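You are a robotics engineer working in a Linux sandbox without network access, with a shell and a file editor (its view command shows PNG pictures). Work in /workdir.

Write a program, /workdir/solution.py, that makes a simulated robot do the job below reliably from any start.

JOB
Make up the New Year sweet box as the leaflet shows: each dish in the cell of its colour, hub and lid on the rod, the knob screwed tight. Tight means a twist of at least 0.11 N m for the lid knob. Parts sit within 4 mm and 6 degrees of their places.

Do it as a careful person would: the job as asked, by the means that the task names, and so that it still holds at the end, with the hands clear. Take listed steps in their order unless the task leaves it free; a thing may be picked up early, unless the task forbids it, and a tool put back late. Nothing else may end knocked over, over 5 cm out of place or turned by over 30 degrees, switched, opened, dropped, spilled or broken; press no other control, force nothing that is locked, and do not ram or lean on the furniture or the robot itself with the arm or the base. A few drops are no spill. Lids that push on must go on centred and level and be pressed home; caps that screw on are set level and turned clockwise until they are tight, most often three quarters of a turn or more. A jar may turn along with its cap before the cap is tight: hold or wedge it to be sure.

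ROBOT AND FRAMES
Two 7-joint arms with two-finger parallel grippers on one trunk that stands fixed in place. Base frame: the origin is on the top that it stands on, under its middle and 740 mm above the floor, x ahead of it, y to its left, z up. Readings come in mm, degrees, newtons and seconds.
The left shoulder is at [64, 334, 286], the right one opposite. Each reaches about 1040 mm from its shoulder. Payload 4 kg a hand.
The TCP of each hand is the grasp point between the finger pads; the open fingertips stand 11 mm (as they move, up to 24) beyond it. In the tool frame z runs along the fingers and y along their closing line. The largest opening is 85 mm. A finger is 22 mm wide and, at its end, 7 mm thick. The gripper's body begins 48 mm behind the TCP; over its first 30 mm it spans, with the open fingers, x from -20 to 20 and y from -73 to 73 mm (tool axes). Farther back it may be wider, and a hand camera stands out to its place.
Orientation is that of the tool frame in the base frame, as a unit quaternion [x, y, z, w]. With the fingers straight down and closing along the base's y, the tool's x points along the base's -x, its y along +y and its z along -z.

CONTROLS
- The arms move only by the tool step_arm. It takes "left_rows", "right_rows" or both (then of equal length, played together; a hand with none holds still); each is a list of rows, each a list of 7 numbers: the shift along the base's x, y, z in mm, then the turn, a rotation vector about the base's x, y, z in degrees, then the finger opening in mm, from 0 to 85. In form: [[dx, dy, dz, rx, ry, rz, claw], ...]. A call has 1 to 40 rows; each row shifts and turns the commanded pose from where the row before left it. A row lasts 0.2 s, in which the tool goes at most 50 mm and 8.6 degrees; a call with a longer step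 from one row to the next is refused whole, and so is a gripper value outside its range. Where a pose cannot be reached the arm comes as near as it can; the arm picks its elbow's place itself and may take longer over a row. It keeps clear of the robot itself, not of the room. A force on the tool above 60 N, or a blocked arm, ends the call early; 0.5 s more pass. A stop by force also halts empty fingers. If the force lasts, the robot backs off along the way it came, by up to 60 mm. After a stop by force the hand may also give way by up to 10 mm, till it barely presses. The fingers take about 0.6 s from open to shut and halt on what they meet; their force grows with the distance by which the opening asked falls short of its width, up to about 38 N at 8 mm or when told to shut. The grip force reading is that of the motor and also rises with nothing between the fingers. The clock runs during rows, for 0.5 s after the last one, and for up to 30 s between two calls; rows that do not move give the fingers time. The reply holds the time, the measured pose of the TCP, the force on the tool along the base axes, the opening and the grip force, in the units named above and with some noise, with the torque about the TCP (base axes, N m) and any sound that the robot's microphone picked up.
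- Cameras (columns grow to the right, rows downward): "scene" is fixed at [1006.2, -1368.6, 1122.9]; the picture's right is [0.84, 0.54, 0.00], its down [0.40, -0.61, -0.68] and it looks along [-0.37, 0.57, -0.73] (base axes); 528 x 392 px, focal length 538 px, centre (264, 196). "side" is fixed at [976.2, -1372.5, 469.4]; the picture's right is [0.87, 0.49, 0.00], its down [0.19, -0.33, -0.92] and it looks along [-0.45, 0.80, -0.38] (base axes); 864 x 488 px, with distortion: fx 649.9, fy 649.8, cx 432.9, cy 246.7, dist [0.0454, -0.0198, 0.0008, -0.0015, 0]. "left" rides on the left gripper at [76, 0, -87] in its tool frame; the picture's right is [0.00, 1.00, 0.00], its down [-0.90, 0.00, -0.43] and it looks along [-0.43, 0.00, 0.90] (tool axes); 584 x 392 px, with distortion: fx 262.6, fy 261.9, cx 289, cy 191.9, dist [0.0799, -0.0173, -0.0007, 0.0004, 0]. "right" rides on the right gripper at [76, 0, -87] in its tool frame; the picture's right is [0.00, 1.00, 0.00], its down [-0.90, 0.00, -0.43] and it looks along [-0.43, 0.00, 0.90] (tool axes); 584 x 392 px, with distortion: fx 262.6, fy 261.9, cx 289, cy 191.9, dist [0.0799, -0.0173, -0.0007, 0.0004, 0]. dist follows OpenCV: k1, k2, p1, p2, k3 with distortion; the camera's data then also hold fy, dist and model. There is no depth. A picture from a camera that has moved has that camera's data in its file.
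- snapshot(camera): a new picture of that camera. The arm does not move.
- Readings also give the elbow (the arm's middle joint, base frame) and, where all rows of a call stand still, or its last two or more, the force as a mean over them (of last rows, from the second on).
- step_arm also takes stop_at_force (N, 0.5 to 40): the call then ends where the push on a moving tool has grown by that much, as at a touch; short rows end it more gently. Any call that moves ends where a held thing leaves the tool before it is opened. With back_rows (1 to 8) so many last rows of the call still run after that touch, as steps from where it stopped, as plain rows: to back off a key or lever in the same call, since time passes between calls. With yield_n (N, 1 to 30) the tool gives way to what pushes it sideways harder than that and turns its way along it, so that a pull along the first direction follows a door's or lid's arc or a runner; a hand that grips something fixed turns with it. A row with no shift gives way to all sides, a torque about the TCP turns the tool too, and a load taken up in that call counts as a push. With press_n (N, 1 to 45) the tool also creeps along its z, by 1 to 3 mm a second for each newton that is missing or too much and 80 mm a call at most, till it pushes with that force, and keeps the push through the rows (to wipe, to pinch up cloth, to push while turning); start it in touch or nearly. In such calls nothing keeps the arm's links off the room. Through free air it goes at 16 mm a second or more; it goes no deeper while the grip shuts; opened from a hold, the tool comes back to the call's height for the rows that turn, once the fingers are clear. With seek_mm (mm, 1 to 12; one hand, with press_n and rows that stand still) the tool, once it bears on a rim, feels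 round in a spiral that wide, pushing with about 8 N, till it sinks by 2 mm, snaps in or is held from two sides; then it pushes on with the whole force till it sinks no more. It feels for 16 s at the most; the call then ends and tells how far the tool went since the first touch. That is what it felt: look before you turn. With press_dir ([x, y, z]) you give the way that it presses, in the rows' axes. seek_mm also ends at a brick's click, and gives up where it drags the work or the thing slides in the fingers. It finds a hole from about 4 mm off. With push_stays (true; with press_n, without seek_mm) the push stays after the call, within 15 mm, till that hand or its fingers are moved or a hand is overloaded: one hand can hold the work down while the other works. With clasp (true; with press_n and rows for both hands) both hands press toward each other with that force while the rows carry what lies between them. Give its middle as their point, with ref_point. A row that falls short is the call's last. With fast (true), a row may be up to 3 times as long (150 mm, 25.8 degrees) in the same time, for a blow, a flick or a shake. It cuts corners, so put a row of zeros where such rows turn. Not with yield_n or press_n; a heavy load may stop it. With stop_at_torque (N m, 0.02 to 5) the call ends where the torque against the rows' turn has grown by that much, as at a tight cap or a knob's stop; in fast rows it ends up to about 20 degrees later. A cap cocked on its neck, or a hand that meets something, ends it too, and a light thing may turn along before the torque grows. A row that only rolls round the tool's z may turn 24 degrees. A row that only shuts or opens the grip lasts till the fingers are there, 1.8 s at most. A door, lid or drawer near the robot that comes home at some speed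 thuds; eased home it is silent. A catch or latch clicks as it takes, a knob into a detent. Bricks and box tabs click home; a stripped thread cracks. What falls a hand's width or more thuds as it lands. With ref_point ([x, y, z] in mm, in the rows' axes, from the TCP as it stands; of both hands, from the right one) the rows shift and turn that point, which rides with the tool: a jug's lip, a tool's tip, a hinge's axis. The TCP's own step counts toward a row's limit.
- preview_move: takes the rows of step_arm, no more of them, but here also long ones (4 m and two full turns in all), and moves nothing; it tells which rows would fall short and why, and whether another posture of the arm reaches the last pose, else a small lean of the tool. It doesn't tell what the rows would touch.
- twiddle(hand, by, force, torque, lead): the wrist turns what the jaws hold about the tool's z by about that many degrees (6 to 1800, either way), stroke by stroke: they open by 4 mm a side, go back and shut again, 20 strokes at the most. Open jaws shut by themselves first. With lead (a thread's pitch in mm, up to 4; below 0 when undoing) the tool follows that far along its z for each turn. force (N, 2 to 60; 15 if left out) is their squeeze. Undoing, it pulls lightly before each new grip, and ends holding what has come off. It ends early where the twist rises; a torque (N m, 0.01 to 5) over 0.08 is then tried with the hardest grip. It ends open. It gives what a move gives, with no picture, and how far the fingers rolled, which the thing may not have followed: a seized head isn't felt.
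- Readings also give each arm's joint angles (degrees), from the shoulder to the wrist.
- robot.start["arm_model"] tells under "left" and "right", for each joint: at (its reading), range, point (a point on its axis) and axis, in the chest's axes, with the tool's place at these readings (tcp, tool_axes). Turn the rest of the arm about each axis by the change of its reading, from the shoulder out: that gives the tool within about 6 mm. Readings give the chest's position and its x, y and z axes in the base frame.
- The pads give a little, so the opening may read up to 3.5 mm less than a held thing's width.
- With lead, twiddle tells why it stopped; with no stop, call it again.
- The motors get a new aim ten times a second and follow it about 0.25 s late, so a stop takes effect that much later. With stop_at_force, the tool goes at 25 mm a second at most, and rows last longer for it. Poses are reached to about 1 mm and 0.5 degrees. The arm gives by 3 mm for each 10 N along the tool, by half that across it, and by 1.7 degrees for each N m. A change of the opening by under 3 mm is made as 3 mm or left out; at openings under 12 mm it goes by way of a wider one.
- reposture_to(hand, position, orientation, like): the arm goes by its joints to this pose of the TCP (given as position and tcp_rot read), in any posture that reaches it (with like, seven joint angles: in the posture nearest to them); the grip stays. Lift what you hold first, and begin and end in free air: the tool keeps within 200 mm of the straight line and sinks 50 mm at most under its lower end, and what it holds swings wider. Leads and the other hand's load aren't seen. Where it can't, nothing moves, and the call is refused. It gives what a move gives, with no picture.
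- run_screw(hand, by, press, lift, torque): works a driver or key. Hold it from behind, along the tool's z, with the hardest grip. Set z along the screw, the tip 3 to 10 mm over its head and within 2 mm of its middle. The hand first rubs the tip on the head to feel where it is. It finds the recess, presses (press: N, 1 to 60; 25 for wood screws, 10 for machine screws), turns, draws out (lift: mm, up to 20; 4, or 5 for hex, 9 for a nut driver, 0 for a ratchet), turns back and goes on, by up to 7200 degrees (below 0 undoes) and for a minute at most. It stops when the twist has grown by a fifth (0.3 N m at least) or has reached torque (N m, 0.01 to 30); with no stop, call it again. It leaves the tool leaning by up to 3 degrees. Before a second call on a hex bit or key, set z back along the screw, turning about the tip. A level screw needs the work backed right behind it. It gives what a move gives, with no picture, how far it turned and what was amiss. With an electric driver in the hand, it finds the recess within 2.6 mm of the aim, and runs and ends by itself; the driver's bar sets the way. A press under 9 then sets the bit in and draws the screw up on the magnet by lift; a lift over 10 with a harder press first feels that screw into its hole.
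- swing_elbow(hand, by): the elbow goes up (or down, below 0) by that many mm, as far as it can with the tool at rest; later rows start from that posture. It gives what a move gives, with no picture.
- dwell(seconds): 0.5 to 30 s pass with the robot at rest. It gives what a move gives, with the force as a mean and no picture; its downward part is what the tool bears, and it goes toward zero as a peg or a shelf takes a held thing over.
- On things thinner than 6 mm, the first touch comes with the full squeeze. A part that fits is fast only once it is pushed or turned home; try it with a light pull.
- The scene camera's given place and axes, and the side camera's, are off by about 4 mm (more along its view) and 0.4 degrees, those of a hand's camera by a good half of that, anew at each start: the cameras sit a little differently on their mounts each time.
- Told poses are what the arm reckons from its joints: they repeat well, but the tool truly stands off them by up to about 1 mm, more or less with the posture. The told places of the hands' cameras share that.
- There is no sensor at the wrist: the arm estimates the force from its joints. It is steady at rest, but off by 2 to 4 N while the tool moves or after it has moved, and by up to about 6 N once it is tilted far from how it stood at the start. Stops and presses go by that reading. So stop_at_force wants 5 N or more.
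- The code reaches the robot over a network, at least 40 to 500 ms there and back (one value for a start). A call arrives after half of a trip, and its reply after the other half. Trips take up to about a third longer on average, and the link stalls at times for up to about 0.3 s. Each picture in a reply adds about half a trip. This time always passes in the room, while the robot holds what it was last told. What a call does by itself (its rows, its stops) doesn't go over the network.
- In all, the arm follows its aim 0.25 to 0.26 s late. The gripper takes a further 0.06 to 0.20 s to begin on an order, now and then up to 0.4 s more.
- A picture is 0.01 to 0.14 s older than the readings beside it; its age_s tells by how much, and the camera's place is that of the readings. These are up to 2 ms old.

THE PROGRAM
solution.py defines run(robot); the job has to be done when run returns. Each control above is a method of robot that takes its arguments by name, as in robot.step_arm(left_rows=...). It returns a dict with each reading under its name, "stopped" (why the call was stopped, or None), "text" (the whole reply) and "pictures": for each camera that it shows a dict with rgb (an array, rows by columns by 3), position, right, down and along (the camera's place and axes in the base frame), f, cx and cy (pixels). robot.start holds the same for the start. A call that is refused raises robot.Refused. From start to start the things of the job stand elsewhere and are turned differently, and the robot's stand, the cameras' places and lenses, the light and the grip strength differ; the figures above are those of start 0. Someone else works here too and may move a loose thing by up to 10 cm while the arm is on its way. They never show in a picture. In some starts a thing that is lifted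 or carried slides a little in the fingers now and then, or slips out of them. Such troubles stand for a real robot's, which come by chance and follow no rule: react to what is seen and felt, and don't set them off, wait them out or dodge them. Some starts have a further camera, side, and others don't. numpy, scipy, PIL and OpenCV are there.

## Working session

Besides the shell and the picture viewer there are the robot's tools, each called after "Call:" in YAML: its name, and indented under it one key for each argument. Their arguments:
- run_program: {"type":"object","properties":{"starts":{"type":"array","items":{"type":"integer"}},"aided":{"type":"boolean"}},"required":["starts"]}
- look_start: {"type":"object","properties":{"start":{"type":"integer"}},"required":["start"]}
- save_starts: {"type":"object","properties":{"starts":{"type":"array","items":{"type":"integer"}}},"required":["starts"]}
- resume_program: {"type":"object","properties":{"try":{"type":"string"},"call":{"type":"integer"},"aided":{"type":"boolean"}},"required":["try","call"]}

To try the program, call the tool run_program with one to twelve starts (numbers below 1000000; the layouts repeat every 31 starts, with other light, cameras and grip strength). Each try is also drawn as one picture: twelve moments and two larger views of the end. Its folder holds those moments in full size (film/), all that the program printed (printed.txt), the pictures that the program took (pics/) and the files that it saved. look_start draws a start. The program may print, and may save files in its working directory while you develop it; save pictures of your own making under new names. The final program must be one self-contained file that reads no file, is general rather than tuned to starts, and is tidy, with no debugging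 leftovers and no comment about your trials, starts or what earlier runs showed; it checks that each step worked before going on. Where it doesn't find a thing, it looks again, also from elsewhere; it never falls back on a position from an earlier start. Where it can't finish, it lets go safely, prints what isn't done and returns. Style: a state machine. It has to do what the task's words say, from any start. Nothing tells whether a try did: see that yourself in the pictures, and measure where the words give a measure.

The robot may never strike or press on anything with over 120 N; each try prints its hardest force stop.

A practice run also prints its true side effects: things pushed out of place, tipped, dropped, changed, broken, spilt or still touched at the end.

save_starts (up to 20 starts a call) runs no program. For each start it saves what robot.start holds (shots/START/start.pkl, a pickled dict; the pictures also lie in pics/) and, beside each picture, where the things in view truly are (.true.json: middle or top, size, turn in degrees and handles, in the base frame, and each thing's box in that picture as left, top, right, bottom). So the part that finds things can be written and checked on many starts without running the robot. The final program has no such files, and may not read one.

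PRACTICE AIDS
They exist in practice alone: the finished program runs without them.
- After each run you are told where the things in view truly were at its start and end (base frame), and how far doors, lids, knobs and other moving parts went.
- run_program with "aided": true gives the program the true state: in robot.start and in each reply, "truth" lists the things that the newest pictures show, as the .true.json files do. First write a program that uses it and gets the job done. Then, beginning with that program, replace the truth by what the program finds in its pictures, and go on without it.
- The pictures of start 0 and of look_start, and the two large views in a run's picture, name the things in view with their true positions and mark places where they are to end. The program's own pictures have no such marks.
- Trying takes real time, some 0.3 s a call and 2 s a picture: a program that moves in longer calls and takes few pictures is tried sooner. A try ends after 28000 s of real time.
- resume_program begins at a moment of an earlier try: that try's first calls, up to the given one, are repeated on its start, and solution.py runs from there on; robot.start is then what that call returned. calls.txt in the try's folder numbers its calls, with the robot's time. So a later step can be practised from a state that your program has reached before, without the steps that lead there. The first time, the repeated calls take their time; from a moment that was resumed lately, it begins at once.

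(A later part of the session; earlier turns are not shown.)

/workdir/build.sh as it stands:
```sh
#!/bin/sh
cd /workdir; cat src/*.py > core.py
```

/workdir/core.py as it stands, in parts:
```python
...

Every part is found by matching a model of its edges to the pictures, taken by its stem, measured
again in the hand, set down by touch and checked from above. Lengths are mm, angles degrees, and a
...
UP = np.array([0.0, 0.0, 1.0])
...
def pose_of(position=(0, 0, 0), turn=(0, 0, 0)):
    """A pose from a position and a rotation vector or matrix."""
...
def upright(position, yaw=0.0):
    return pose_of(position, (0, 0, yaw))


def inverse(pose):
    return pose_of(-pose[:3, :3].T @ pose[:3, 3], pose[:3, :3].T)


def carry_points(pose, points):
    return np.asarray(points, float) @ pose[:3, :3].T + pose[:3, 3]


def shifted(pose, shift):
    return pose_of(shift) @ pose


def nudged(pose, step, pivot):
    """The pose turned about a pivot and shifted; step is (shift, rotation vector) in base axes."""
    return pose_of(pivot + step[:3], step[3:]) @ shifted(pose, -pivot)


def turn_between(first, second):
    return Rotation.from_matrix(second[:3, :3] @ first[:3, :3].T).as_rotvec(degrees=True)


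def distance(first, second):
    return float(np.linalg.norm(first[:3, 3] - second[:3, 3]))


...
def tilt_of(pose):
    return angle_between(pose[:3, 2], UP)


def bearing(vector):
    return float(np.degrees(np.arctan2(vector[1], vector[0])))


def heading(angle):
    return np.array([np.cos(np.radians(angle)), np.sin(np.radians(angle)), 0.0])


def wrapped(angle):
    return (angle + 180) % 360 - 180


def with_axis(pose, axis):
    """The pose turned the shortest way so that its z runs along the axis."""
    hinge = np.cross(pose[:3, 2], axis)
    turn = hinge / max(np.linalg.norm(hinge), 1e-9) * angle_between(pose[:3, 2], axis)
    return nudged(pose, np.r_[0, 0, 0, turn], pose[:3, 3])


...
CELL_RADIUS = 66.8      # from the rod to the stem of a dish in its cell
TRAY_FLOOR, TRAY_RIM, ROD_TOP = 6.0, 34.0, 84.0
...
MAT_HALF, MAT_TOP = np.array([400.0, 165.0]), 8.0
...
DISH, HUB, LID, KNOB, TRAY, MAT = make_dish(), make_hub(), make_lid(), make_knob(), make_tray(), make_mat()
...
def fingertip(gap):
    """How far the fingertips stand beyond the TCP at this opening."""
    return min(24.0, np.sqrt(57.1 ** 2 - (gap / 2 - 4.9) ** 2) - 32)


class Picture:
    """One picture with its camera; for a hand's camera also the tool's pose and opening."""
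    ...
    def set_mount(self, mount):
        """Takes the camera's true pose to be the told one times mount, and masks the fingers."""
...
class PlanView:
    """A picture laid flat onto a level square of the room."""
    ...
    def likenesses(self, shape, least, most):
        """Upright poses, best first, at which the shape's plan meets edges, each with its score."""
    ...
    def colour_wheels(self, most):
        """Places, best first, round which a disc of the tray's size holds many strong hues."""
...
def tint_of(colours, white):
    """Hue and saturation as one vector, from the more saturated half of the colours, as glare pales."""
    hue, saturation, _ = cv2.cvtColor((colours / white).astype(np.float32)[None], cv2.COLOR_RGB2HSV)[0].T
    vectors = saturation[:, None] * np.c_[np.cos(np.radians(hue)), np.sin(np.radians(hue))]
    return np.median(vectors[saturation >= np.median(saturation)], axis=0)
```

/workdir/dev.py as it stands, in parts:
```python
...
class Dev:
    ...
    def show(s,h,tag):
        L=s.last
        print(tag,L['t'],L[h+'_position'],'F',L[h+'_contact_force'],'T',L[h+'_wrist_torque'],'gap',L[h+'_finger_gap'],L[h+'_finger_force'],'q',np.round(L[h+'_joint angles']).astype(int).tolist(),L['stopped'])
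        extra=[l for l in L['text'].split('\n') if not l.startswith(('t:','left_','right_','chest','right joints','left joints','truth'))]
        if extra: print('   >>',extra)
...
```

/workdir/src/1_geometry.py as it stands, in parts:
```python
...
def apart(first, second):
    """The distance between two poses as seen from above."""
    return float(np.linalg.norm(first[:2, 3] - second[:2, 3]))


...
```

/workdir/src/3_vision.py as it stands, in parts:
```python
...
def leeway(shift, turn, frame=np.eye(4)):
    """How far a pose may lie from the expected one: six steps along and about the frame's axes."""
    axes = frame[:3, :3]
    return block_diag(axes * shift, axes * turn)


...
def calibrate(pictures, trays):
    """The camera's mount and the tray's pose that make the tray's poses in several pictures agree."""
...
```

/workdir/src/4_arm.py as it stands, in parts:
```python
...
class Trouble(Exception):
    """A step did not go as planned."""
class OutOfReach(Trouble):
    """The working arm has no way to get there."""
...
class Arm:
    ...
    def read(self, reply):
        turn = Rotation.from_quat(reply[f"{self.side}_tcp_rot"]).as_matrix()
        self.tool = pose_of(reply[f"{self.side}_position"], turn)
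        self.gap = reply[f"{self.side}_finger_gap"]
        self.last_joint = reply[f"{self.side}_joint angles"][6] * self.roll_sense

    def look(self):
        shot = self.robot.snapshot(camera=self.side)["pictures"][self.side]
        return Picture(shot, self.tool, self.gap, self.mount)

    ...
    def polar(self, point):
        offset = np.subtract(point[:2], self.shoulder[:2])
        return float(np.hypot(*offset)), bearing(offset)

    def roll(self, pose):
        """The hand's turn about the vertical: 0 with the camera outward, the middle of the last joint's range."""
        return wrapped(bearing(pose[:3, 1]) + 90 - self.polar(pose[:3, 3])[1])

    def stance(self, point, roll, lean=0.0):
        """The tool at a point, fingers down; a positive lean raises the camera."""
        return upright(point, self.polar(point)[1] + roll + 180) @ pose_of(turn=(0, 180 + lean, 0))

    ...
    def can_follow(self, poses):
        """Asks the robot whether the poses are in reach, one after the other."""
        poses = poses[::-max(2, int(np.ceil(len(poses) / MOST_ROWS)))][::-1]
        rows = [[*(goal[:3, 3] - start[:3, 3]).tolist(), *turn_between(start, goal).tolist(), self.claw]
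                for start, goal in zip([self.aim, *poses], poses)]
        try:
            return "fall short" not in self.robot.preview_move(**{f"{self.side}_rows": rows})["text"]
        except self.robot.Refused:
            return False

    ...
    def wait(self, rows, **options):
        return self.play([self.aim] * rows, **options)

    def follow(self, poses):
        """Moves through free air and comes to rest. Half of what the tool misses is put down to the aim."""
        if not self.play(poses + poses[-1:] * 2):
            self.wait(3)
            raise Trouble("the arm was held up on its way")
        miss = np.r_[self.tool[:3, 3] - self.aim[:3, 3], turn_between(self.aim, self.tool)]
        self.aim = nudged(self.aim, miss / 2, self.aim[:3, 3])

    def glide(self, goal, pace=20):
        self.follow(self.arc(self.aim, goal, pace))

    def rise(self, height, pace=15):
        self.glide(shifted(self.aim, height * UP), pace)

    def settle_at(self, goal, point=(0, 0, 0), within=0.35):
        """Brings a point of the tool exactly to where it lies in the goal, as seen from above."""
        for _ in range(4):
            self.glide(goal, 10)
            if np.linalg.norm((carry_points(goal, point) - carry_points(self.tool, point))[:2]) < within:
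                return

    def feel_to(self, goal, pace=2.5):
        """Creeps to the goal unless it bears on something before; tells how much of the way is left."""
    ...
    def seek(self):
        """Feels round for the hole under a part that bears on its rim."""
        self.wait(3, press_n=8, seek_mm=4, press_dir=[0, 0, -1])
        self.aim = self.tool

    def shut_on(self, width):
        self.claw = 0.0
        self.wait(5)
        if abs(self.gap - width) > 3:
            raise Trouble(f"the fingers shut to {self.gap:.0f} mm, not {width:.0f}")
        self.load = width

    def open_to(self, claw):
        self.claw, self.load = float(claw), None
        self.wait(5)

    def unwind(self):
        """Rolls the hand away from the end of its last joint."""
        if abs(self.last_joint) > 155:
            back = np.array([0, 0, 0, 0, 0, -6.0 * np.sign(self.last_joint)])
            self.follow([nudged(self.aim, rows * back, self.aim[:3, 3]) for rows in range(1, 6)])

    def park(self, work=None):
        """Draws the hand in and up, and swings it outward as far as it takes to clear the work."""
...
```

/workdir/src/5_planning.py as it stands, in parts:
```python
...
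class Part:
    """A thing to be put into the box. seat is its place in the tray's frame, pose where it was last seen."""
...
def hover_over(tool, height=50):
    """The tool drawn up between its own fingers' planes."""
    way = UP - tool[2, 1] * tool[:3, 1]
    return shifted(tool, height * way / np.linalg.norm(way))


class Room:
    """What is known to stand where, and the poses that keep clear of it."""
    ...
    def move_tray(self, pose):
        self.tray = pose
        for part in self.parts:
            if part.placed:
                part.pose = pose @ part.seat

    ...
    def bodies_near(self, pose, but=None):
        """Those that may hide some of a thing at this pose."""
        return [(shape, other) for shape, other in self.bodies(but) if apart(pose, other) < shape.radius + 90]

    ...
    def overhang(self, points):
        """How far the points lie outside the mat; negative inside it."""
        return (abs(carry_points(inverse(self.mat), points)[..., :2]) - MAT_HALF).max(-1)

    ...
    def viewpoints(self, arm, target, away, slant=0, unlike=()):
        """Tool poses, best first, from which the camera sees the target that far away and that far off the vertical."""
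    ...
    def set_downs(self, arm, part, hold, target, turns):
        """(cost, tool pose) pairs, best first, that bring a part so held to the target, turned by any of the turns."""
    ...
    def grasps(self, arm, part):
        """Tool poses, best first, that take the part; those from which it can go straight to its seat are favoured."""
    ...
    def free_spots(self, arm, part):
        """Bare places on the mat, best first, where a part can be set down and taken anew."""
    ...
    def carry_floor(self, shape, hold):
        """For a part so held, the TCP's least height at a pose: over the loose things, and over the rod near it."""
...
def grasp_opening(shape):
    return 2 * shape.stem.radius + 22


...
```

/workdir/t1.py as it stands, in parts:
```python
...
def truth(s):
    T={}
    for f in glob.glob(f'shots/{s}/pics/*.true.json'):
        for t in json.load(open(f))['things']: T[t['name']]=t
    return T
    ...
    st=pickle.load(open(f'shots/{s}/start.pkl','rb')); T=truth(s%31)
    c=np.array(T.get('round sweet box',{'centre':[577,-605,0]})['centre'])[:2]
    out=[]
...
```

```bash
cd /workdir && cat > src/6_job.py <<'EOF'

# --------------------------------------------------------------------------------------------- job

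def tint(hue, saturation):
    return saturation * heading(hue)[:2]


def leaflet_parts():
    """The parts in the order in which the leaflet puts them in. The dishes' cells are read off the tray."""
    dishes = (("kumquat", 26, 0.75), ("green raisin", 130, 0.55), ("melon seed", 0, 0.0), ("red date", 2, 0.78),
              ("haw candy", 330, 0.35), ("dried plum", 270, 0.6), ("lotus seed", 50, 0.7), ("peanut", 220, 0.7))
    return [Part("hub", HUB, tint(44, 0.72), upright(TRAY_FLOOR * UP), ROD_TOP),
            *(Part(f"{name} dish", DISH, tint(hue, saturation), None, TRAY_RIM + 1) for name, hue, saturation in dishes),
            Part("lid", LID, tint(0, 0.65), upright(TRAY_RIM * UP), ROD_TOP - LID.stem.bottom),
            Part("knob", KNOB, tint(44, 0.72), upright((TRAY_RIM + LID.height + THREAD) * UP), ROD_TOP)]


THREAD, PITCH = 3.0, 1.0    # how far the knob runs down the rod, and how far in one turn
TWIST = 0.18                # N m
CELLS = [upright(CELL_RADIUS * heading(yaw) + TRAY_FLOOR * UP, yaw) for yaw in range(0, 360, 45)]
LOOSE = leeway((5, 5, 5), (7, 7, 6))
GOOD_MERIT = 0.45


@dataclass
class Sighting:
    shape: Shape
    match: Match
    tint: np.ndarray


class State(Enum):
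    CHOOSE = auto()
    FIND_TRAY = auto()
    TAKE_OVER = auto()
    FIND_MAT = auto()
    STUDY_TRAY = auto()
    SEARCH = auto()
    LOCATE = auto()
    PICK = auto()
    STAGE = auto()
    PLACE = auto()
    CHECK = auto()
    REVIEW = auto()
    SCREW = auto()
    RECOVER = auto()
    GIVE_UP = auto()
    DONE = auto()


class Job:
    """The state machine. Each state is the method of its name, which returns the next state."""

    def __init__(self, robot):
        self.robot = robot
        self.arm, self.idle = Arm(robot, "right"), Arm(robot, "left")
        self.room = Room((self.arm, self.idle))
        self.parts = self.room.parts = leaflet_parts()
        self.dishes = [part for part in self.parts if part.shape is DISH]
        self.overviews = self.take_overviews()
        self.part, self.hold, self.pictures, self.trouble = None, None, [], None
        self.idle_parked = self.tray_known = self.reviewed = self.tight = False
        self.setbacks = 0

    def run(self):
        state = State.CHOOSE
        while state is not State.DONE:
            try:
                state = getattr(self, state.name.lower())()
            except (Trouble, self.robot.Refused) as trouble:
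                print(f"{state.name.lower()}{f', {self.part.name}' if self.part else ''}: {trouble}")
                self.trouble, self.setbacks = trouble, self.setbacks + 1
                state = State.RECOVER if self.setbacks < 30 else State.GIVE_UP

    def choose(self):
        if self.room.tray is None:
            return State.FIND_TRAY
        if not self.idle_parked:
            return State.TAKE_OVER
        if self.room.mat is None:
            return State.FIND_MAT
        if not (self.tray_known and self.arm.calibrated):
            return State.STUDY_TRAY
        self.part = next((part for part in self.parts if not part.placed), None)
        if self.part is None:
            return State.DONE if self.tight else State.SCREW
        if self.part.shape is LID and not self.reviewed:
            return State.REVIEW
        return State.SEARCH if self.part.pose is None else State.LOCATE

    # Looking

    def view(self, target, away, slant=0, unlike=()):
        """A picture of the target from the best viewpoint that the arm can get to."""
        self.arm.claw = OPEN
        for tool in self.room.viewpoints(self.arm, target, away, slant, unlike)[:60:3]:
            route = self.arm.route(tool)
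            if self.arm.can_follow(route):
                self.arm.follow(route)
                return self.arm.look()
        raise OutOfReach("there is no viewpoint in reach")

    def take_overviews(self):
        """Pictures of the whole table: from the fixed cameras, then from the raised hands."""
        fixed = [name for name in self.robot.start["pictures"] if name not in ("left", "right")]
        for name in fixed:
            yield Picture(self.robot.start["pictures"][name])
        for arm in (self.arm, self.idle):
            arm.park()
        for name in fixed:
            yield Picture(self.robot.snapshot(camera=name)["pictures"][name])
        for arm in (self.arm, self.idle):
            for azimuth in (-35, 10, 55):
                spot = arm.shoulder + 330 * heading(np.sign(arm.shoulder[1]) * azimuth) + 130 * UP
                route = arm.route(arm.stance(spot, 0, 35))
                if arm.can_follow(route):
                    arm.follow(route)
                    yield arm.look()

    def spot_tray(self, picture, near):
        """The tray's match within 170 mm of a point, or None."""
        for guess, _ in PlanView(picture, near, 280, MAT_TOP + TRAY_FLOOR, 2.5).likenesses(TRAY, 0.25, 1):
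            match = fit([picture], TRAY, [guess], leeway((8, 8, 3), (0.3, 0.3, 4)))
            if match.merit > 0.45:
                return match
        return None

    def find_tray(self):
        for picture in self.overviews:
            wheels = PlanView(picture, (300, 0), 1000, MAT_TOP + 10, 4).colour_wheels(3)
            matches = [match for match in (self.spot_tray(picture, wheel) for wheel in wheels) if match]
            if matches:
                self.room.move_tray(max(matches, key=lambda match: match.merit).pose)
                centre = self.room.tray[:3, 3]
                if self.idle.polar(centre)[0] < self.arm.polar(centre)[0] - 120:
                    self.arm, self.idle = self.idle, self.arm
                return State.CHOOSE
        return State.GIVE_UP

    def take_over(self):
        self.idle.park(self.room.tray[:3, 3])
        self.arm.unwind()
        self.idle_parked = True
        return State.CHOOSE

    def find_mat(self):
        centre, pictures = self.room.tray[:3, 3], []
        while len(pictures) < 4:
            pictures.append(self.view(centre, 470, unlike=pictures[-1:]))
            if len(pictures) < 2:
                continue
            first, *more = [PlanView(picture, centre, 620, MAT_TOP, 5) for picture in pictures]
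            for guess, _ in first.likenesses(MAT, 0.4, 1, more):
                mat = fit(pictures, MAT, [guess], leeway((8, 8, 1), (0.1, 0.1, 1)))
                if mat.merit > 0.35 and (abs(carry_points(inverse(mat.pose), centre)[:2]) < MAT_HALF).all():
                    self.room.mat = mat.pose
                    return State.CHOOSE
        self.room.tray, self.idle_parked = None, False
        raise Trouble("the tray's mat is not in the pictures")

    def study_tray(self):
        """Measures the tray from all sides, which also calibrates the hand's camera, and reads its colours."""
        arm, room = self.arm, self.room
        pictures, poses = [], []
        for away, slant in ((340, 0), (270, 0), (270, 0), (270, 25)):
            picture = self.view(room.tray[:3, 3], away, slant, unlike=pictures[-2:])
            if not poses:
                match = self.spot_tray(picture, room.tray[:3, 3])
                if match is None:
                    raise Trouble("the tray is not where it was seen")
                room.move_tray(match.pose)
            filling = [(part.shape, part.pose) for part in self.parts if part.placed and part.shape is not DISH]
            pictures.append(picture)
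            poses.append(fit([picture], TRAY, [room.tray], leeway((5, 5, 5), (1, 1, 2)), filling).pose)
        mount, tray, spread = calibrate(pictures, poses)
        if spread > 0.8:
            raise Trouble("the views of the tray disagree")
        arm.mount, arm.calibrated = mount, True
        for picture in pictures:
            picture.set_mount(mount)
        room.move_tray(tray)
        self.read_cells(pictures)
        self.tray_known = True
        return State.CHOOSE

    def read_cells(self, pictures):
        """Gives each dish the cell of its colour. Where dishes are in already, it finds the tray's turn instead."""
        def colours(pose, paint):
            return np.vstack([picture.colours(carry_points(pose, paint), [(TRAY, self.room.tray)]) for picture in pictures])

        def tints(samples):
            white = max((np.median(sample, axis=0) for sample in samples), key=min)
            return white / white.mean(), np.array([tint_of(sample, white) for sample in samples])

        wanted = np.array([dish.tint for dish in self.dishes])
        if not any(dish.placed for dish in self.dishes):
            self.arm.white, seen = tints([colours(self.room.tray @ cell, CELL_PAINT) for cell in CELLS])
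            _, cells = linear_sum_assignment(((wanted[:, None] - seen) ** 2).sum(2))
            for dish, cell in zip(self.dishes, cells):
                dish.seat, dish.tint = CELLS[cell], seen[cell]
            return
        readings = []
        for yaw in range(0, 360, 45):
            tray = self.room.tray @ upright((0, 0, 0), yaw)
            white, seen = tints([colours(tray @ dish.seat, DISH.paint if dish.placed else CELL_PAINT) for dish in self.dishes])
            readings.append((np.linalg.norm(seen - wanted), white, tray))
        _, self.arm.white, tray = min(readings, key=lambda reading: reading[0])
        self.room.move_tray(tray)

    def follow_tray(self, picture):
        """Measures the tray anew from where the hand is now; under the lid, it goes by the lid."""
        room, lid = self.room, self.parts[-2]
        level = upright((*room.tray[:2, 3], MAT_TOP), bearing(room.tray[:3, 0]))
        shape, offset = (LID, lid.seat) if lid.placed else (TRAY, np.eye(4))
        cover = [(part.shape, part.pose) for part in self.parts if part.shape is not shape and (part.placed or part is self.part)]
        match = fit([picture], shape, [level @ offset], leeway((1.5, 1.5, 0.5), (0.1, 0.1, 1)), cover, tries=6)
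        if match.merit < 0.35:
            match = fit([picture], shape, [level @ offset], leeway((8, 8, 0.5), (0.1, 0.1, 6)), cover, tries=40)
        if match.merit > 0.35:
            room.move_tray(match.pose @ inverse(offset))
        elif match.count > 60:
            self.tray_known = False
            raise Trouble("the tray is not where it was")

    def sightings(self, picture, part, centre, half):
        """All that the picture shows of the part's shape round a point, the parts in the box aside."""
        shape, room = part.shape, self.room
        guesses = []
        for level in (MAT_TOP / 2, 25, 45, 65) if part.fell else (MAT_TOP / 2,):
            view = PlanView(picture, centre, half, level + shape.plan[0, 2], 2.5)
            guesses += [guess for guess, _ in view.likenesses(shape, 0.45, 12 if shape is DISH else 4)
                        if room.overhang(guess[:3, 3]) < 230 and (level > 20) == (apart(guess, room.tray) < TRAY.radius)]
        if part.pose is not None:
            guesses.append(part.pose)
        found = []
        for guess in guesses:
            match = fit([picture], shape, [guess], LOOSE, tries=8)
            colours = picture.colours(carry_points(match.pose, shape.paint), [(shape, match.pose)])
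            taken = any(other.placed and other.shape is shape and distance(other.pose, match.pose) < 12 for other in self.parts)
            if match.merit > GOOD_MERIT and len(colours) > 10 and not taken:
                found.append(Sighting(shape, match, tint_of(colours, self.arm.white)))
        return found

    def identify(self, sightings):
        """Shares the sightings out among the loose parts by shape and colour."""
        loose = [part for part in self.parts if not part.placed]
        kept = []
        for sighting in sorted(sightings, key=lambda sighting: (sighting.shape is KNOB, -sighting.match.merit)):
            fits_a_part = any(part.shape is sighting.shape and np.linalg.norm(part.tint - sighting.tint) < 0.4 for part in loose)
            if fits_a_part and all(apart(sighting.match.pose, other.match.pose) > 38 for other in kept):
                kept.append(sighting)
        costs = np.full((len(loose), len(kept) + len(loose)), 1.0)
        for row, part in enumerate(loose):
            for column, sighting in enumerate(kept):
                unlikeness = np.linalg.norm(part.tint - sighting.tint) if part.shape is sighting.shape else 1.0
                costs[row, column] = (unlikeness / 0.4) ** 2 + 0.5 * max(0.0, 0.8 - sighting.match.merit)
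        return {loose[row]: kept[column] for row, column in zip(*linear_sum_assignment(costs)) if column < len(kept)}

    def search(self):
        """Looks over the mat and round it till every loose part is seen, and from other sides for the one that is due."""
        room, sightings, pictures = self.room, [], []
        missing = [part for part in self.parts if not part.placed and part.pose is None]
        kinds = {part.shape: part for part in reversed(missing)}.values()
        rounds = ([(x, y) for x in (-300, 0, 300) for y in (-110, 110)],
                  [(x, y) for x in (-440, -150, 150, 440) for y in (-190, 0, 190)])
        for spots in rounds:
            targets = [carry_points(room.mat, (x, y, 0)) for x, y in spots]
            while targets and any(part.pose is None for part in missing):
                targets.sort(key=lambda target: -np.linalg.norm(target - self.arm.tool[:3, 3]))
                target = targets.pop()
                try:
                    picture = self.view(target, 400, unlike=pictures[-1:] if spots is rounds[1] else ())
                except OutOfReach:
                    continue
                pictures.append(picture)
                for part in kinds:
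                    sightings += self.sightings(picture, part, target, 330)
                named = self.identify(sightings)
                for part in missing:
                    part.pose = named[part].match.pose if part in named else None
            if self.part.pose is not None:
                return State.LOCATE
        raise OutOfReach("it is nowhere to be seen")

    def locate(self):
        """Takes a close look at the part that is due; someone may have moved it."""
        part = self.part
        for _ in range(3):
            centre = carry_points(part.pose, part.shape.deck * UP)
            self.pictures = [self.view(centre, 190 + part.shape.radius)]
            sighting = self.identify(self.sightings(self.pictures[0], part, centre, 130 + part.shape.radius)).get(part)
            if sighting is None:
                break
            moved, part.pose = apart(part.pose, sighting.match.pose), sighting.match.pose
            if moved < 40:
                if part.shape is KNOB:
                    self.study_knob()
                return State.PICK
        part.pose = None
        raise Trouble("it is not where it was last seen")

    def study_knob(self):
        """The knob looks round however it lies, so its axis is taken from several slanting views."""
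        knob = self.part
        centre = carry_points(knob.pose, 13 * UP)
        for _ in range(2):
            self.pictures.append(self.view(centre, 180, 35, unlike=self.pictures))
        attitudes = [(0, 0)] + [(tilt, way) for tilt in (25, 50, 75, 100) for way in range(0, 360, 30)]
        guesses = [pose_of(centre, tilt * heading(way)) @ pose_of(-13 * UP) for tilt, way in attitudes]
        knob.pose = fit(self.pictures, KNOB, guesses, leeway((4, 4, 5), (10, 10, 1)), tries=20).pose

    # Handling

    def pick(self):
        arm, part = self.arm, self.part
        for grasp in self.room.grasps(arm, part)[:30]:
            route = arm.route(hover_over(grasp))
            if arm.can_follow(route + arm.arc(route[-1], grasp, 25)):
                break
        else:
            raise OutOfReach("there is no grasp in reach")
        arm.follow(route)
        picture = arm.look()
        if fit([picture], part.shape, [part.pose], leeway((1.5, 1.5, 1.5), (2, 2, 2))).merit < 0.35:
            raise Trouble("it has moved")
        pose = fit([*self.pictures, picture], part.shape, [part.pose], leeway((2, 2, 2), (4, 4, 3))).pose
        grasp, part.pose = pose @ inverse(part.pose) @ grasp, pose
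        self.take_hold(grasp)
        arm.shut_on(2 * part.shape.stem.radius)
        self.hold = inverse(arm.tool) @ part.pose
        self.hold[1, 3] -= carry_points(self.hold, part.shape.stem.top * UP)[1]
        return State.STAGE if part.shape is KNOB and tilt_of(pose) > 6 else State.PLACE

    def take_hold(self, grasp):
        """Comes down from above the grasp with the fingers just wide enough."""
        self.arm.claw = grasp_opening(self.part.shape)
        self.arm.settle_at(hover_over(grasp, 22), within=0.7)
        if self.arm.feel_to(grasp, 4) > 3:
            raise Trouble("the fingers met something on the way down")
        self.arm.wait(2)

    def carry_over(self, set_downs):
        """Carries the held part to above the first of the set-downs that the arm can get to; tells whether there is one."""
        arm, floor = self.arm, self.room.carry_floor(self.part.shape, self.hold)
        for _, tool in set_downs[:8]:
            above = shifted(tool, (floor(tool) - tool[2, 3]) * UP)
            route = arm.route(above, floor)
            if arm.can_follow(route + arm.arc(above, tool, 25)):
                arm.follow(route)
                return True
        return False

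    def measure_hold(self):
        """Takes a picture and measures in it how the part sits in the fingers, as it may have slid."""
        picture, shape = self.arm.look(), self.part.shape
        expected = picture.tool @ self.hold
        match = fit([picture], shape, [expected], leeway((1, 1, 1.5), (0.25, 0.25, 2), expected), tries=6)
        pinch = carry_points(expected, shape.stem.top * UP)
        guesses = [nudged(expected, np.r_[-slide * UP, swing * picture.tool[:3, 1]], pinch)
                   for slide in (0, 5) for swing in (0, -10, 10, -20, 20)]
        slid = fit([picture], shape, guesses, leeway((4, 0.7, 4), (3, 5, 8), picture.tool), tries=30)
        if slid.merit > match.merit + 0.05:
            match = slid
        self.part.pose, self.hold = match.pose, inverse(picture.tool) @ match.pose
        return picture

    def target_for(self, pose, place):
        """The pose that a part is to take at a place: a round one keeps its turn."""
        if self.part.shape.symmetry:
            return place
        return pose_of(place[:3, 3], with_axis(pose, place[:3, 2])[:3, :3])

    def place(self):
        arm, room, part = self.arm, self.room, self.part
        seatings = [seating for seating in room.seatings(arm, part, self.hold) if seating[0] < 2 * STAGING_COST]
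        if not self.carry_over(sorted(seatings, key=self.turning_cost)):
            return State.STAGE
        depth = part.entry + 3 - part.seat[2, 3]
        for attempt in range(3):
            self.follow_tray(self.measure_hold())
            target = self.target_for(part.pose, room.tray @ part.seat)
            if not room.set_downs(arm, part, self.hold, target, (0,)):
                break
            arm.settle_at(shifted(target, depth * UP) @ inverse(self.hold), self.hold[:3, 3])
            bottom = arm.aim[2, 3] - depth - 1
            if arm.feel_to(shifted(arm.aim, (bottom - arm.aim[2, 3]) * UP)) > 3.5 and attempt:
                arm.seek()
                arm.feel_to(shifted(arm.aim, min(0.0, bottom - arm.aim[2, 3]) * UP))
            self.measure_hold()
            if part.pose[2, 3] < target[2, 3] + 2.5 and apart(part.pose, target) < 3.5:
                self.let_go()
                return State.CHECK
            arm.rise(target[2, 3] + depth + 8 - part.pose[2, 3], 6)
        self.reviewed = False
        raise Trouble("it does not go in")

    def turning_cost(self, set_down):
        cost, tool = set_down
        return cost + abs(self.arm.roll(tool) - self.arm.roll(self.arm.aim)) / 300

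    def let_go(self):
        arm = self.arm
        arm.open_to(arm.gap + 13)
        arm.glide(hover_over(arm.aim, 30), 8)
        arm.claw = OPEN
        arm.rise(35, 8)

    def stage(self):
        """Sets the held part down on a bare place of the mat, to take it anew from there."""
        arm, room, part = self.arm, self.room, self.part
        spots = room.free_spots(arm, part)
        while spots:
            spot, *spots = spots
            spots = [other for other in spots if apart(other, spot) > 45]
            if not self.carry_over(sorted(room.set_downs(arm, part, self.hold, spot, range(0, 360, 20)), key=self.turning_cost)):
                continue
            self.measure_hold()
            target = pose_of(spot[:3, 3], with_axis(part.pose, UP)[:3, :3])
            arm.glide(shifted(target, (CARRY_LOW - MAT_TOP) * UP) @ inverse(self.hold))
            left = arm.feel_to(shifted(target, 8 * UP) @ inverse(self.hold), 5)
            if not left and arm.feel_to(shifted(target, -UP) @ inverse(self.hold)) < 5:
                part.pose, part.fell = target, False
                self.let_go()
                return State.CHOOSE
        return State.GIVE_UP

    def sits_well(self, pictures, part, sunk=0.0):
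        """Whether the pictures show the part in its seat. If not, its pose is set to what they do show."""
        seat = shifted(self.room.tray @ part.seat, -sunk * UP)
        others = [(shape, pose) for shape, pose in self.room.bodies_near(seat, but=part)]
        match = fit(pictures, part.shape, [seat], leeway((2, 2, 2), (2, 2, 3 if part.shape.symmetry else 0.1)), others)
        turned = np.linalg.norm(turn_between(seat, match.pose))
        if match.merit > 0.35 and distance(match.pose, seat) < 3 and turned < 4.5:
            return True
        part.pose = match.pose
        return False

    def check(self):
        part = self.part
        picture = self.arm.look()
        self.follow_tray(picture)
        if not self.sits_well([picture], part):
            picture = self.view(carry_points(self.room.tray, part.seat[:3, 3]), 230, 20, unlike=[picture])
            if not self.sits_well([picture], part):
                part.fell = True
                raise Trouble("it does not sit in its place")
        part.placed, part.pose = True, self.room.tray @ part.seat
        print(f"{part.name} is in place")
        return State.CHOOSE

    def review(self):
        """Before the lid goes on, all that is in the tray is checked once more."""
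        picture = self.view(self.room.tray[:3, 3], 290)
        self.follow_tray(picture)
        for part in self.parts:
            if part.placed and not self.sits_well([picture], part):
                self.part, part.placed = part, False
                return State.CHECK
        self.reviewed = True
        return State.CHOOSE

    def screw(self):
        """Turns the knob from straight above till the twist is reached twice running."""
        arm, room = self.arm, self.room
        knob = self.part = self.parts[-1]
        grasp = arm.stance(knob.pose[:3, 3] + (KNOB.stem.keep_above + 1 + fingertip(30)) * UP, 0)
        arm.claw = OPEN
        arm.follow(arm.route(hover_over(grasp, 35)))
        self.follow_tray(arm.look())
        self.take_hold(shifted(grasp, np.r_[room.tray[:2, 3] - grasp[:2, 3], 0]))
        rolled, stops = 0.0, 0
        while stops < 2 and rolled < 360 * (THREAD / PITCH + 3):
            reply = self.robot.twiddle(hand=arm.side, by=720, force=20, torque=TWIST, lead=PITCH)
            arm.read(reply)
            arm.aim, arm.claw = arm.tool, arm.gap
            rolled += max(abs(reply["fingers rolled"]), 90)
            stops = stops + 1 if "twist" in (reply["stopped"] or "") else 0
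        self.let_go()
        pictures = [arm.look()]
        pictures.append(self.view(knob.pose[:3, 3], 190, 40))
        self.follow_tray(pictures[0])
        if not self.sits_well(pictures, knob, THREAD):
            knob.placed, knob.fell = False, True
            raise Trouble("it has not run down the rod")
        if stops < 2:
            raise Trouble("it did not come tight")
        self.tight = True
        self.clear_hand()
        print("the box is made up and its knob is tight")
        return State.CHOOSE

    def clear_hand(self):
        arm = self.arm
        radius, azimuth = arm.polar(arm.aim[:3, 3])
        spot = arm.shoulder + np.clip(radius, 320, 520) * heading(azimuth)
        arm.follow(arm.route(arm.stance(spot, np.clip(arm.roll(arm.aim), -120, 120))))

    # Setbacks

    def recover(self):
        arm, part = self.arm, self.part
        if part is not None:
            part.setbacks += 1
            if part.setbacks > 8:
                return State.GIVE_UP
        if arm.load:
            return State.STAGE
        if isinstance(self.trouble, Dropped):
            part.pose, part.fell = upright((*(arm.tool @ self.hold)[:2, 3], MAT_TOP)), True
        if arm.tool[2, 3] < FREE_HEIGHT - 10:
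            self.let_go()
        if isinstance(self.trouble, OutOfReach) and self.room.tray is not None and self.idle.polar(self.room.tray[:3, 3])[0] < 650:
            self.clear_hand()
            self.arm, self.idle, self.idle_parked = self.idle, self.arm, False
        return State.CHOOSE

    def give_up(self):
        """Sets down by touch what is held, lifts the hand away and tells what is left to do."""
        arm = self.arm
        try:
            if arm.load:
                arm.feel_to(shifted(arm.aim, -(arm.aim @ self.hold)[2, 3] * UP))
                self.let_go()
            self.clear_hand()
        except (Trouble, self.robot.Refused) as trouble:
            print(f"the hand could not be lifted clear: {trouble}")
        undone = [f"the {part.name} is not in place" for part in self.parts if not part.placed]
        print("not done: " + "; ".join(undone + ["the knob is not screwed tight"] * (not self.tight)))
        return State.DONE


def run(robot):
    Job(robot).run()
EOF
./build.sh
cat > devrun.py <<'EOF'
"""dev wrapper: logs calls, fits and truth"""
import sys,pickle,time,copy
sys.path.insert(0,'/workdir')
import numpy as np
import core
from core import *
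NAMES={id(getattr(core,n)):n for n in ('DISH','HUB','LID','KNOB','TRAY','MAT')}
def pp(p): return '(%.1f %.1f %.1f) yaw %.1f tilt %.1f'%(*p[:3,3],bearing(p[:3,0]),tilt_of(p))
class Log:
    def __init__(s,robot,verbose=True):
        s.r=robot; s.start=robot.start; s.Refused=robot.Refused; s.log=[]; s.n=0; s.truth={}; s.v=verbose; s.t=0; s.npic=0
    def __getattr__(s,name):
        f=getattr(s.r,name)
        def call(**kw):
            try: r=f(**kw)
            except s.Refused as e:
                s.log.append((name,kw,('refused',str(e)))); print('   REFUSED',name,e); raise
            s.n+=1; s.log.append((name,kw,r))
            for t in r.get('truth') or []: s.truth[t['name']]=t
            s.t=r.get('t',s.t)
            if name=='snapshot':
                for p in r['pictures'].values(): p['n']=s.n
                s.npic+=1
            elif name=='preview_move':
                if 'short' in r['text']: print('   #%d preview'%s.n,r['text'][:170])
            else:
                h='left' if 'left_rows' in kw or kw.get('hand')=='left' else 'right'
                extra=[l for l in r['text'].split('\n') if not l.startswith(('t:','left_','right_','chest','right joints','left joints','truth'))]
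                if s.v or extra: print('   #%d %.0fs %s[%d] %s %s gap %s F %s q %s %s'%(s.n,s.t,name[:4],len(kw.get(h+'_rows',[])),h[0],r[h+'_position'],r[h+'_finger_gap'],r[h+'_contact_force'],np.round(r[h+'_joint angles']).astype(int).tolist(),[e[:200] for e in extra] or ''))
            return r
        return call
FITS=[]
def patch(L,hook=None):
    if not hasattr(core,'_fit'): core._fit=core.fit; core._init=Picture.__init__
    def init(self,shot,*a,**k): core._init(self,shot,*a,**k); self.n=shot.get('n',0)
    Picture.__init__=init
    def fit(pictures,shape,guesses,freedom,others=(),tries=12):
        m=core._fit(pictures,shape,guesses,freedom,others,tries); who=sys._getframe(1).f_code.co_name
        FITS.append((who,pictures,shape,m,list(others)))
        if who!='sightings':
            print('      fit %s %s %s %s q %.2f n %d m %.2f moved %.1f/%.1f %s'%(who,NAMES[id(shape)],[p.n for p in pictures],pp(m.pose),m.quality,m.count,m.merit,distance(m.pose,guesses[0]),np.linalg.norm(turn_between(m.pose,guesses[0])),err(L,shape,m.pose)))
        return m
    core.fit=fit
CEN={'DISH':(-.8,0,23.5),'HUB':(0,0,24.5),'LID':(0,0,20),'KNOB':(0,0,11),'TRAY':(0,0,42),'MAT':(0,0,-4)}
KEY={'DISH':'dish','HUB':'hub','LID':'box lid','KNOB':'knob','TRAY':'round sweet','MAT':'box board'}
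def err(L,shape,pose):
    n=NAMES[id(shape)]; c=carry_points(pose,CEN[n]); ts=[t for k,t in L.truth.items() if KEY[n] in k]
    if not ts: return ''
    t=min(ts,key=lambda t:np.linalg.norm(c-t['centre']))
    return '| true %s d %s tilt %s'%(t['name'][:6],(c-t['centre']).round(1),t['tilt'])+(' dyaw %.1f'%wrapped(bearing(pose[:3,0])-t['yaw']) if n=='DISH' else '')
def make(L):
    job=Job(L)
    for st in State:
        n=st.name.lower()
        if hasattr(job,n) and n!='choose':
            def w(f=getattr(job,n),n=n):
                print('== %s %s (call %d, %.0fs, real %.0f)'%(n,job.part.name if job.part else '',L.n,L.t,time.time()-T0)); return f()
            setattr(job,n,w)
    ident=job.identify
    def identify(s):
        r=ident(s)
        print('      sightings',len(s),'; '.join('%s %s m %.2f dt %.2f %s'%(p.name[:6],pp(x.match.pose),x.match.merit,np.linalg.norm(p.tint-x.tint),err(L,p.shape,x.match.pose)[2:]) for p,x in r.items()).replace('; ','\n                  '))
        rest=[x for x in s if all(apart(x.match.pose,y.match.pose)>15 for y in r.values())]
        if rest: print('        unused',[(NAMES[id(x.shape)],x.match.pose[:3,3].round().tolist(),round(x.match.merit,2),x.tint.round(2).tolist()) for x in rest][:8])
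        return r
    job.identify=identify
    rc=job.read_cells
    def read_cells(p):
        rc(p); print('      mount',job.arm.mount[:3,3].round(2),turn_between(np.eye(4),job.arm.mount).round(2),'white',job.arm.white.round(2),'tray',pp(job.room.tray))
        print('      cells',[(d.name[:4],round(bearing(d.seat[:3,0]) + bearing(job.room.tray[:3,0]))%360,round(bearing(d.tint))%360,round(float(np.linalg.norm(d.tint)),2)) for d in job.dishes])
    job.read_cells=read_cells
    return job
T0=time.time()
def run(robot,tweak=None):
    global T0; T0=time.time(); FITS.clear()
    L=Log(robot); patch(L); job=make(L)
    if tweak: tweak(job,L)
    try: job.run()
    finally:
        print('END calls %d pics %d sim %.0f real %.0f setbacks %d tight %s'%(L.n,L.npic,L.t,time.time()-T0,job.setbacks,job.tight))
        pickle.dump((robot.start,L.log),open('log.pkl','wb'))
EOF
cat > solution.py <<'EOF'
import sys; sys.path.insert(0,'/workdir')
import devrun
def run(robot): devrun.run(robot)
EOF
python3 -c "import devrun"; awk 'length>130' core.py | wc -l; wc -l core.py
```

```text
1
1432 core.py
```

Call:
run_program:
  starts: [1]
  aided: true

```text
start 1: the program ran to its end; ended at 653 s after 303 calls; force stops 0; side effects: none; picture: runs/012_start1/film.png
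truly, at the start (base frame, mm): red date dish middle [446.0, -497.0, 32.0], turned 43.0 degrees; melon seed dish middle [211.0, -422.0, 32.0], turned 83.0 degrees; green raisin dish middle [505.0, -261.0, 24.0], turned -122.0 degrees; kumquat dish middle [358.0, -653.0, 30.0], turned -149.0 degrees; peanut dish middle [308.0, -358.0, 32.0], turned 39.0 degrees; lotus seed dish middle [504.0, -405.0, 32.0], turned -143.0 degrees; dried plum dish middle [312.0, -550.0, 32.0], turned 124.0 degrees; haw candy dish middle [413.0, -192.0, 28.0], turned -118.0 degrees; centre hub middle [452.0, -722.0, 33.0], turned -162.0 degrees; sweet box lid middle [776.0, -776.0, 28.0], turned -45.0 degrees; lid knob middle [596.0, -810.0, 19.0], turned 58.0 degrees; end board middle [366.0, 83.0, 30.0], turned -45.0 degrees; back board middle [392.0, 109.0, 30.0], turned -45.0 degrees; end board middle [341.0, 58.0, 30.0], turned -45.0 degrees; labelled board middle [315.0, 33.0, 30.0], turned -45.0 degrees; sweet box leaflet middle [671.0, -157.0, 145.0], turned -40.0 degrees
truly, at the end (base frame, mm): red date dish middle [531.0, -651.0, 38.0], turned -135.0 degrees; melon seed dish middle [577.0, -670.0, 38.0], turned -90.0 degrees; green raisin dish middle [624.0, -651.0, 38.0], turned -44.0 degrees; kumquat dish middle [643.0, -605.0, 38.0], turned 0.0 degrees; peanut dish middle [623.0, -558.0, 38.0], turned 45.0 degrees; lotus seed dish middle [577.0, -538.0, 38.0], turned 90.0 degrees; dried plum dish middle [530.0, -558.0, 38.0], turned 135.0 degrees; haw candy dish middle [511.0, -604.0, 38.0], turned -180.0 degrees; centre hub middle [578.0, -605.0, 39.0], turned -141.0 degrees; sweet box lid middle [577.0, -605.0, 62.0], turned -47.0 degrees; lid knob middle [577.0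, -605.0, 93.0], turned 51.0 degrees; round sweet box middle [577.0, -605.0, 50.0], turned -45.0 degrees; sweet box board middle [553.0, -600.0, 4.0], turned -45.0 degrees; end board middle [366.0, 83.0, 30.0], turned -45.0 degrees; end board middle [341.0, 58.0, 30.0], turned -45.0 degrees; back board middle [392.0, 109.0, 30.0], turned -45.0 degrees
, 77, 27, 60, -31] 
== check knob (call 286, 528s, real 505)
      fit follow_tray LID [287] (577.0 -603.7 42.1) yaw 45.7 tilt 0.0 q 0.70 n 169 m 0.66 moved 0.2/0.0 | true sweet  d [-0.   0.3  0.1] tilt 0
      fit sits_well KNOB [287] (577.8 -604.2 86.1) yaw 45.7 tilt 0.1 q 0.67 n 60 m 0.56 moved 1.3/0.1 | true lid kn d [ 0.8 -0.2  1.1] tilt 0
knob is in place
== screw  (call 287, 528s, real 505)
   #288 531s step[9] r [576.4, -603.4, 148.8] gap 85.0 F [-0.6, -0.5, 1.4] q [-44, 49, -34, 68, 27, 70, -17] 
      fit follow_tray LID [289] (576.8 -603.7 42.2) yaw 45.7 tilt 0.0 q 0.69 n 166 m 0.64 moved 0.2/0.0 | true sweet  d [-0.2  0.3  0.2] tilt 0
   #290 533s step[4] r [576.4, -603.5, 135.4] gap 51.1 F [0.5, -0.9, 1.7] q [-44, 50, -33, 69, 27, 68, -18] 
   #291 535s step[6] r [577.0, -603.6, 113.0] gap 51.1 F [0.1, -0.2, 2.0] q [-44, 52, -33, 70, 27, 66, -18] 
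   #292 536s step[2] r [577.1, -603.7, 113.7] gap 51.1 F [0.0, -0.4, 2.1] q [-44, 52, -33, 70, 27, 66, -18] 
   #293 587s twid[0] r [577.0, -604.2, 111.7] gap 45.1 F [0.7, -0.4, -0.4] q [-8, 52, 41, 72, -34, 68, -158] ['fingers rolled: 720.0', 'strokes: 5']
   #294 628s twid[0] r [576.8, -604.4, 111.2] gap 44.8 F [0.5, -0.5, 0.2] q [-12, 50, 32, 72, -27, 66, -111] ['fingers rolled: 332.0', 'strokes: 4', 'stopped: the twist at the wrist rose to the torque asked for']
   #295 640s twid[0] r [576.7, -604.6, 110.9] gap 44.8 F [1.1, 0.9, -0.1] q [-11, 50, 34, 72, -28, 66, -118] ['fingers rolled: 1.0', 'strokes: 2', 'stopped: the twist at the wrist rose to the torque asked for']
   #296 642s step[5] r [576.7, -604.6, 110.8] gap 58.1 F [1.3, 0.8, -0.1] q [-11, 50, 34, 72, -28, 66, -118] 
   #297 644s step[6] r [576.6, -604.8, 141.2] gap 58.1 F [0.0, 0.7, -1.7] q [-11, 48, 35, 70, -27, 70, -118] 
   #298 646s step[7] r [576.4, -604.9, 176.1] gap 84.7 F [0.5, 0.7, -1.0] q [-11, 46, 36, 67, -26, 74, -120] 
   #301 649s step[11] r [577.4, -603.2, 190.7] gap 84.7 F [0.7, 0.0, -0.6] q [-23, 38, 25, 81, -39, 62, -93] 
      fit follow_tray LID [299] (576.6 -604.6 42.2) yaw 45.7 tilt 0.0 q 0.68 n 177 m 0.64 moved 0.9/0.0 | true sweet  d [-0.4  0.4  0.2] tilt 0
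      fit sits_well KNOB [299, 302] (576.9 -604.3 82.3) yaw 45.7 tilt 0.8 q 0.73 n 124 m 0.67 moved 0.4/0.8 | true lid kn d [-0.2  0.5  0.3] tilt 0
   #303 653s step[10] r [519.8, -573.2, 285.6] gap 84.7 F [0.5, -0.4, -0.8] q [-9, 32, 33, 71, -17, 82, -107] 
the box is made up and its knob is tight
END calls 303 pics 72 sim 653 real 681 setbacks 0 tight True
```

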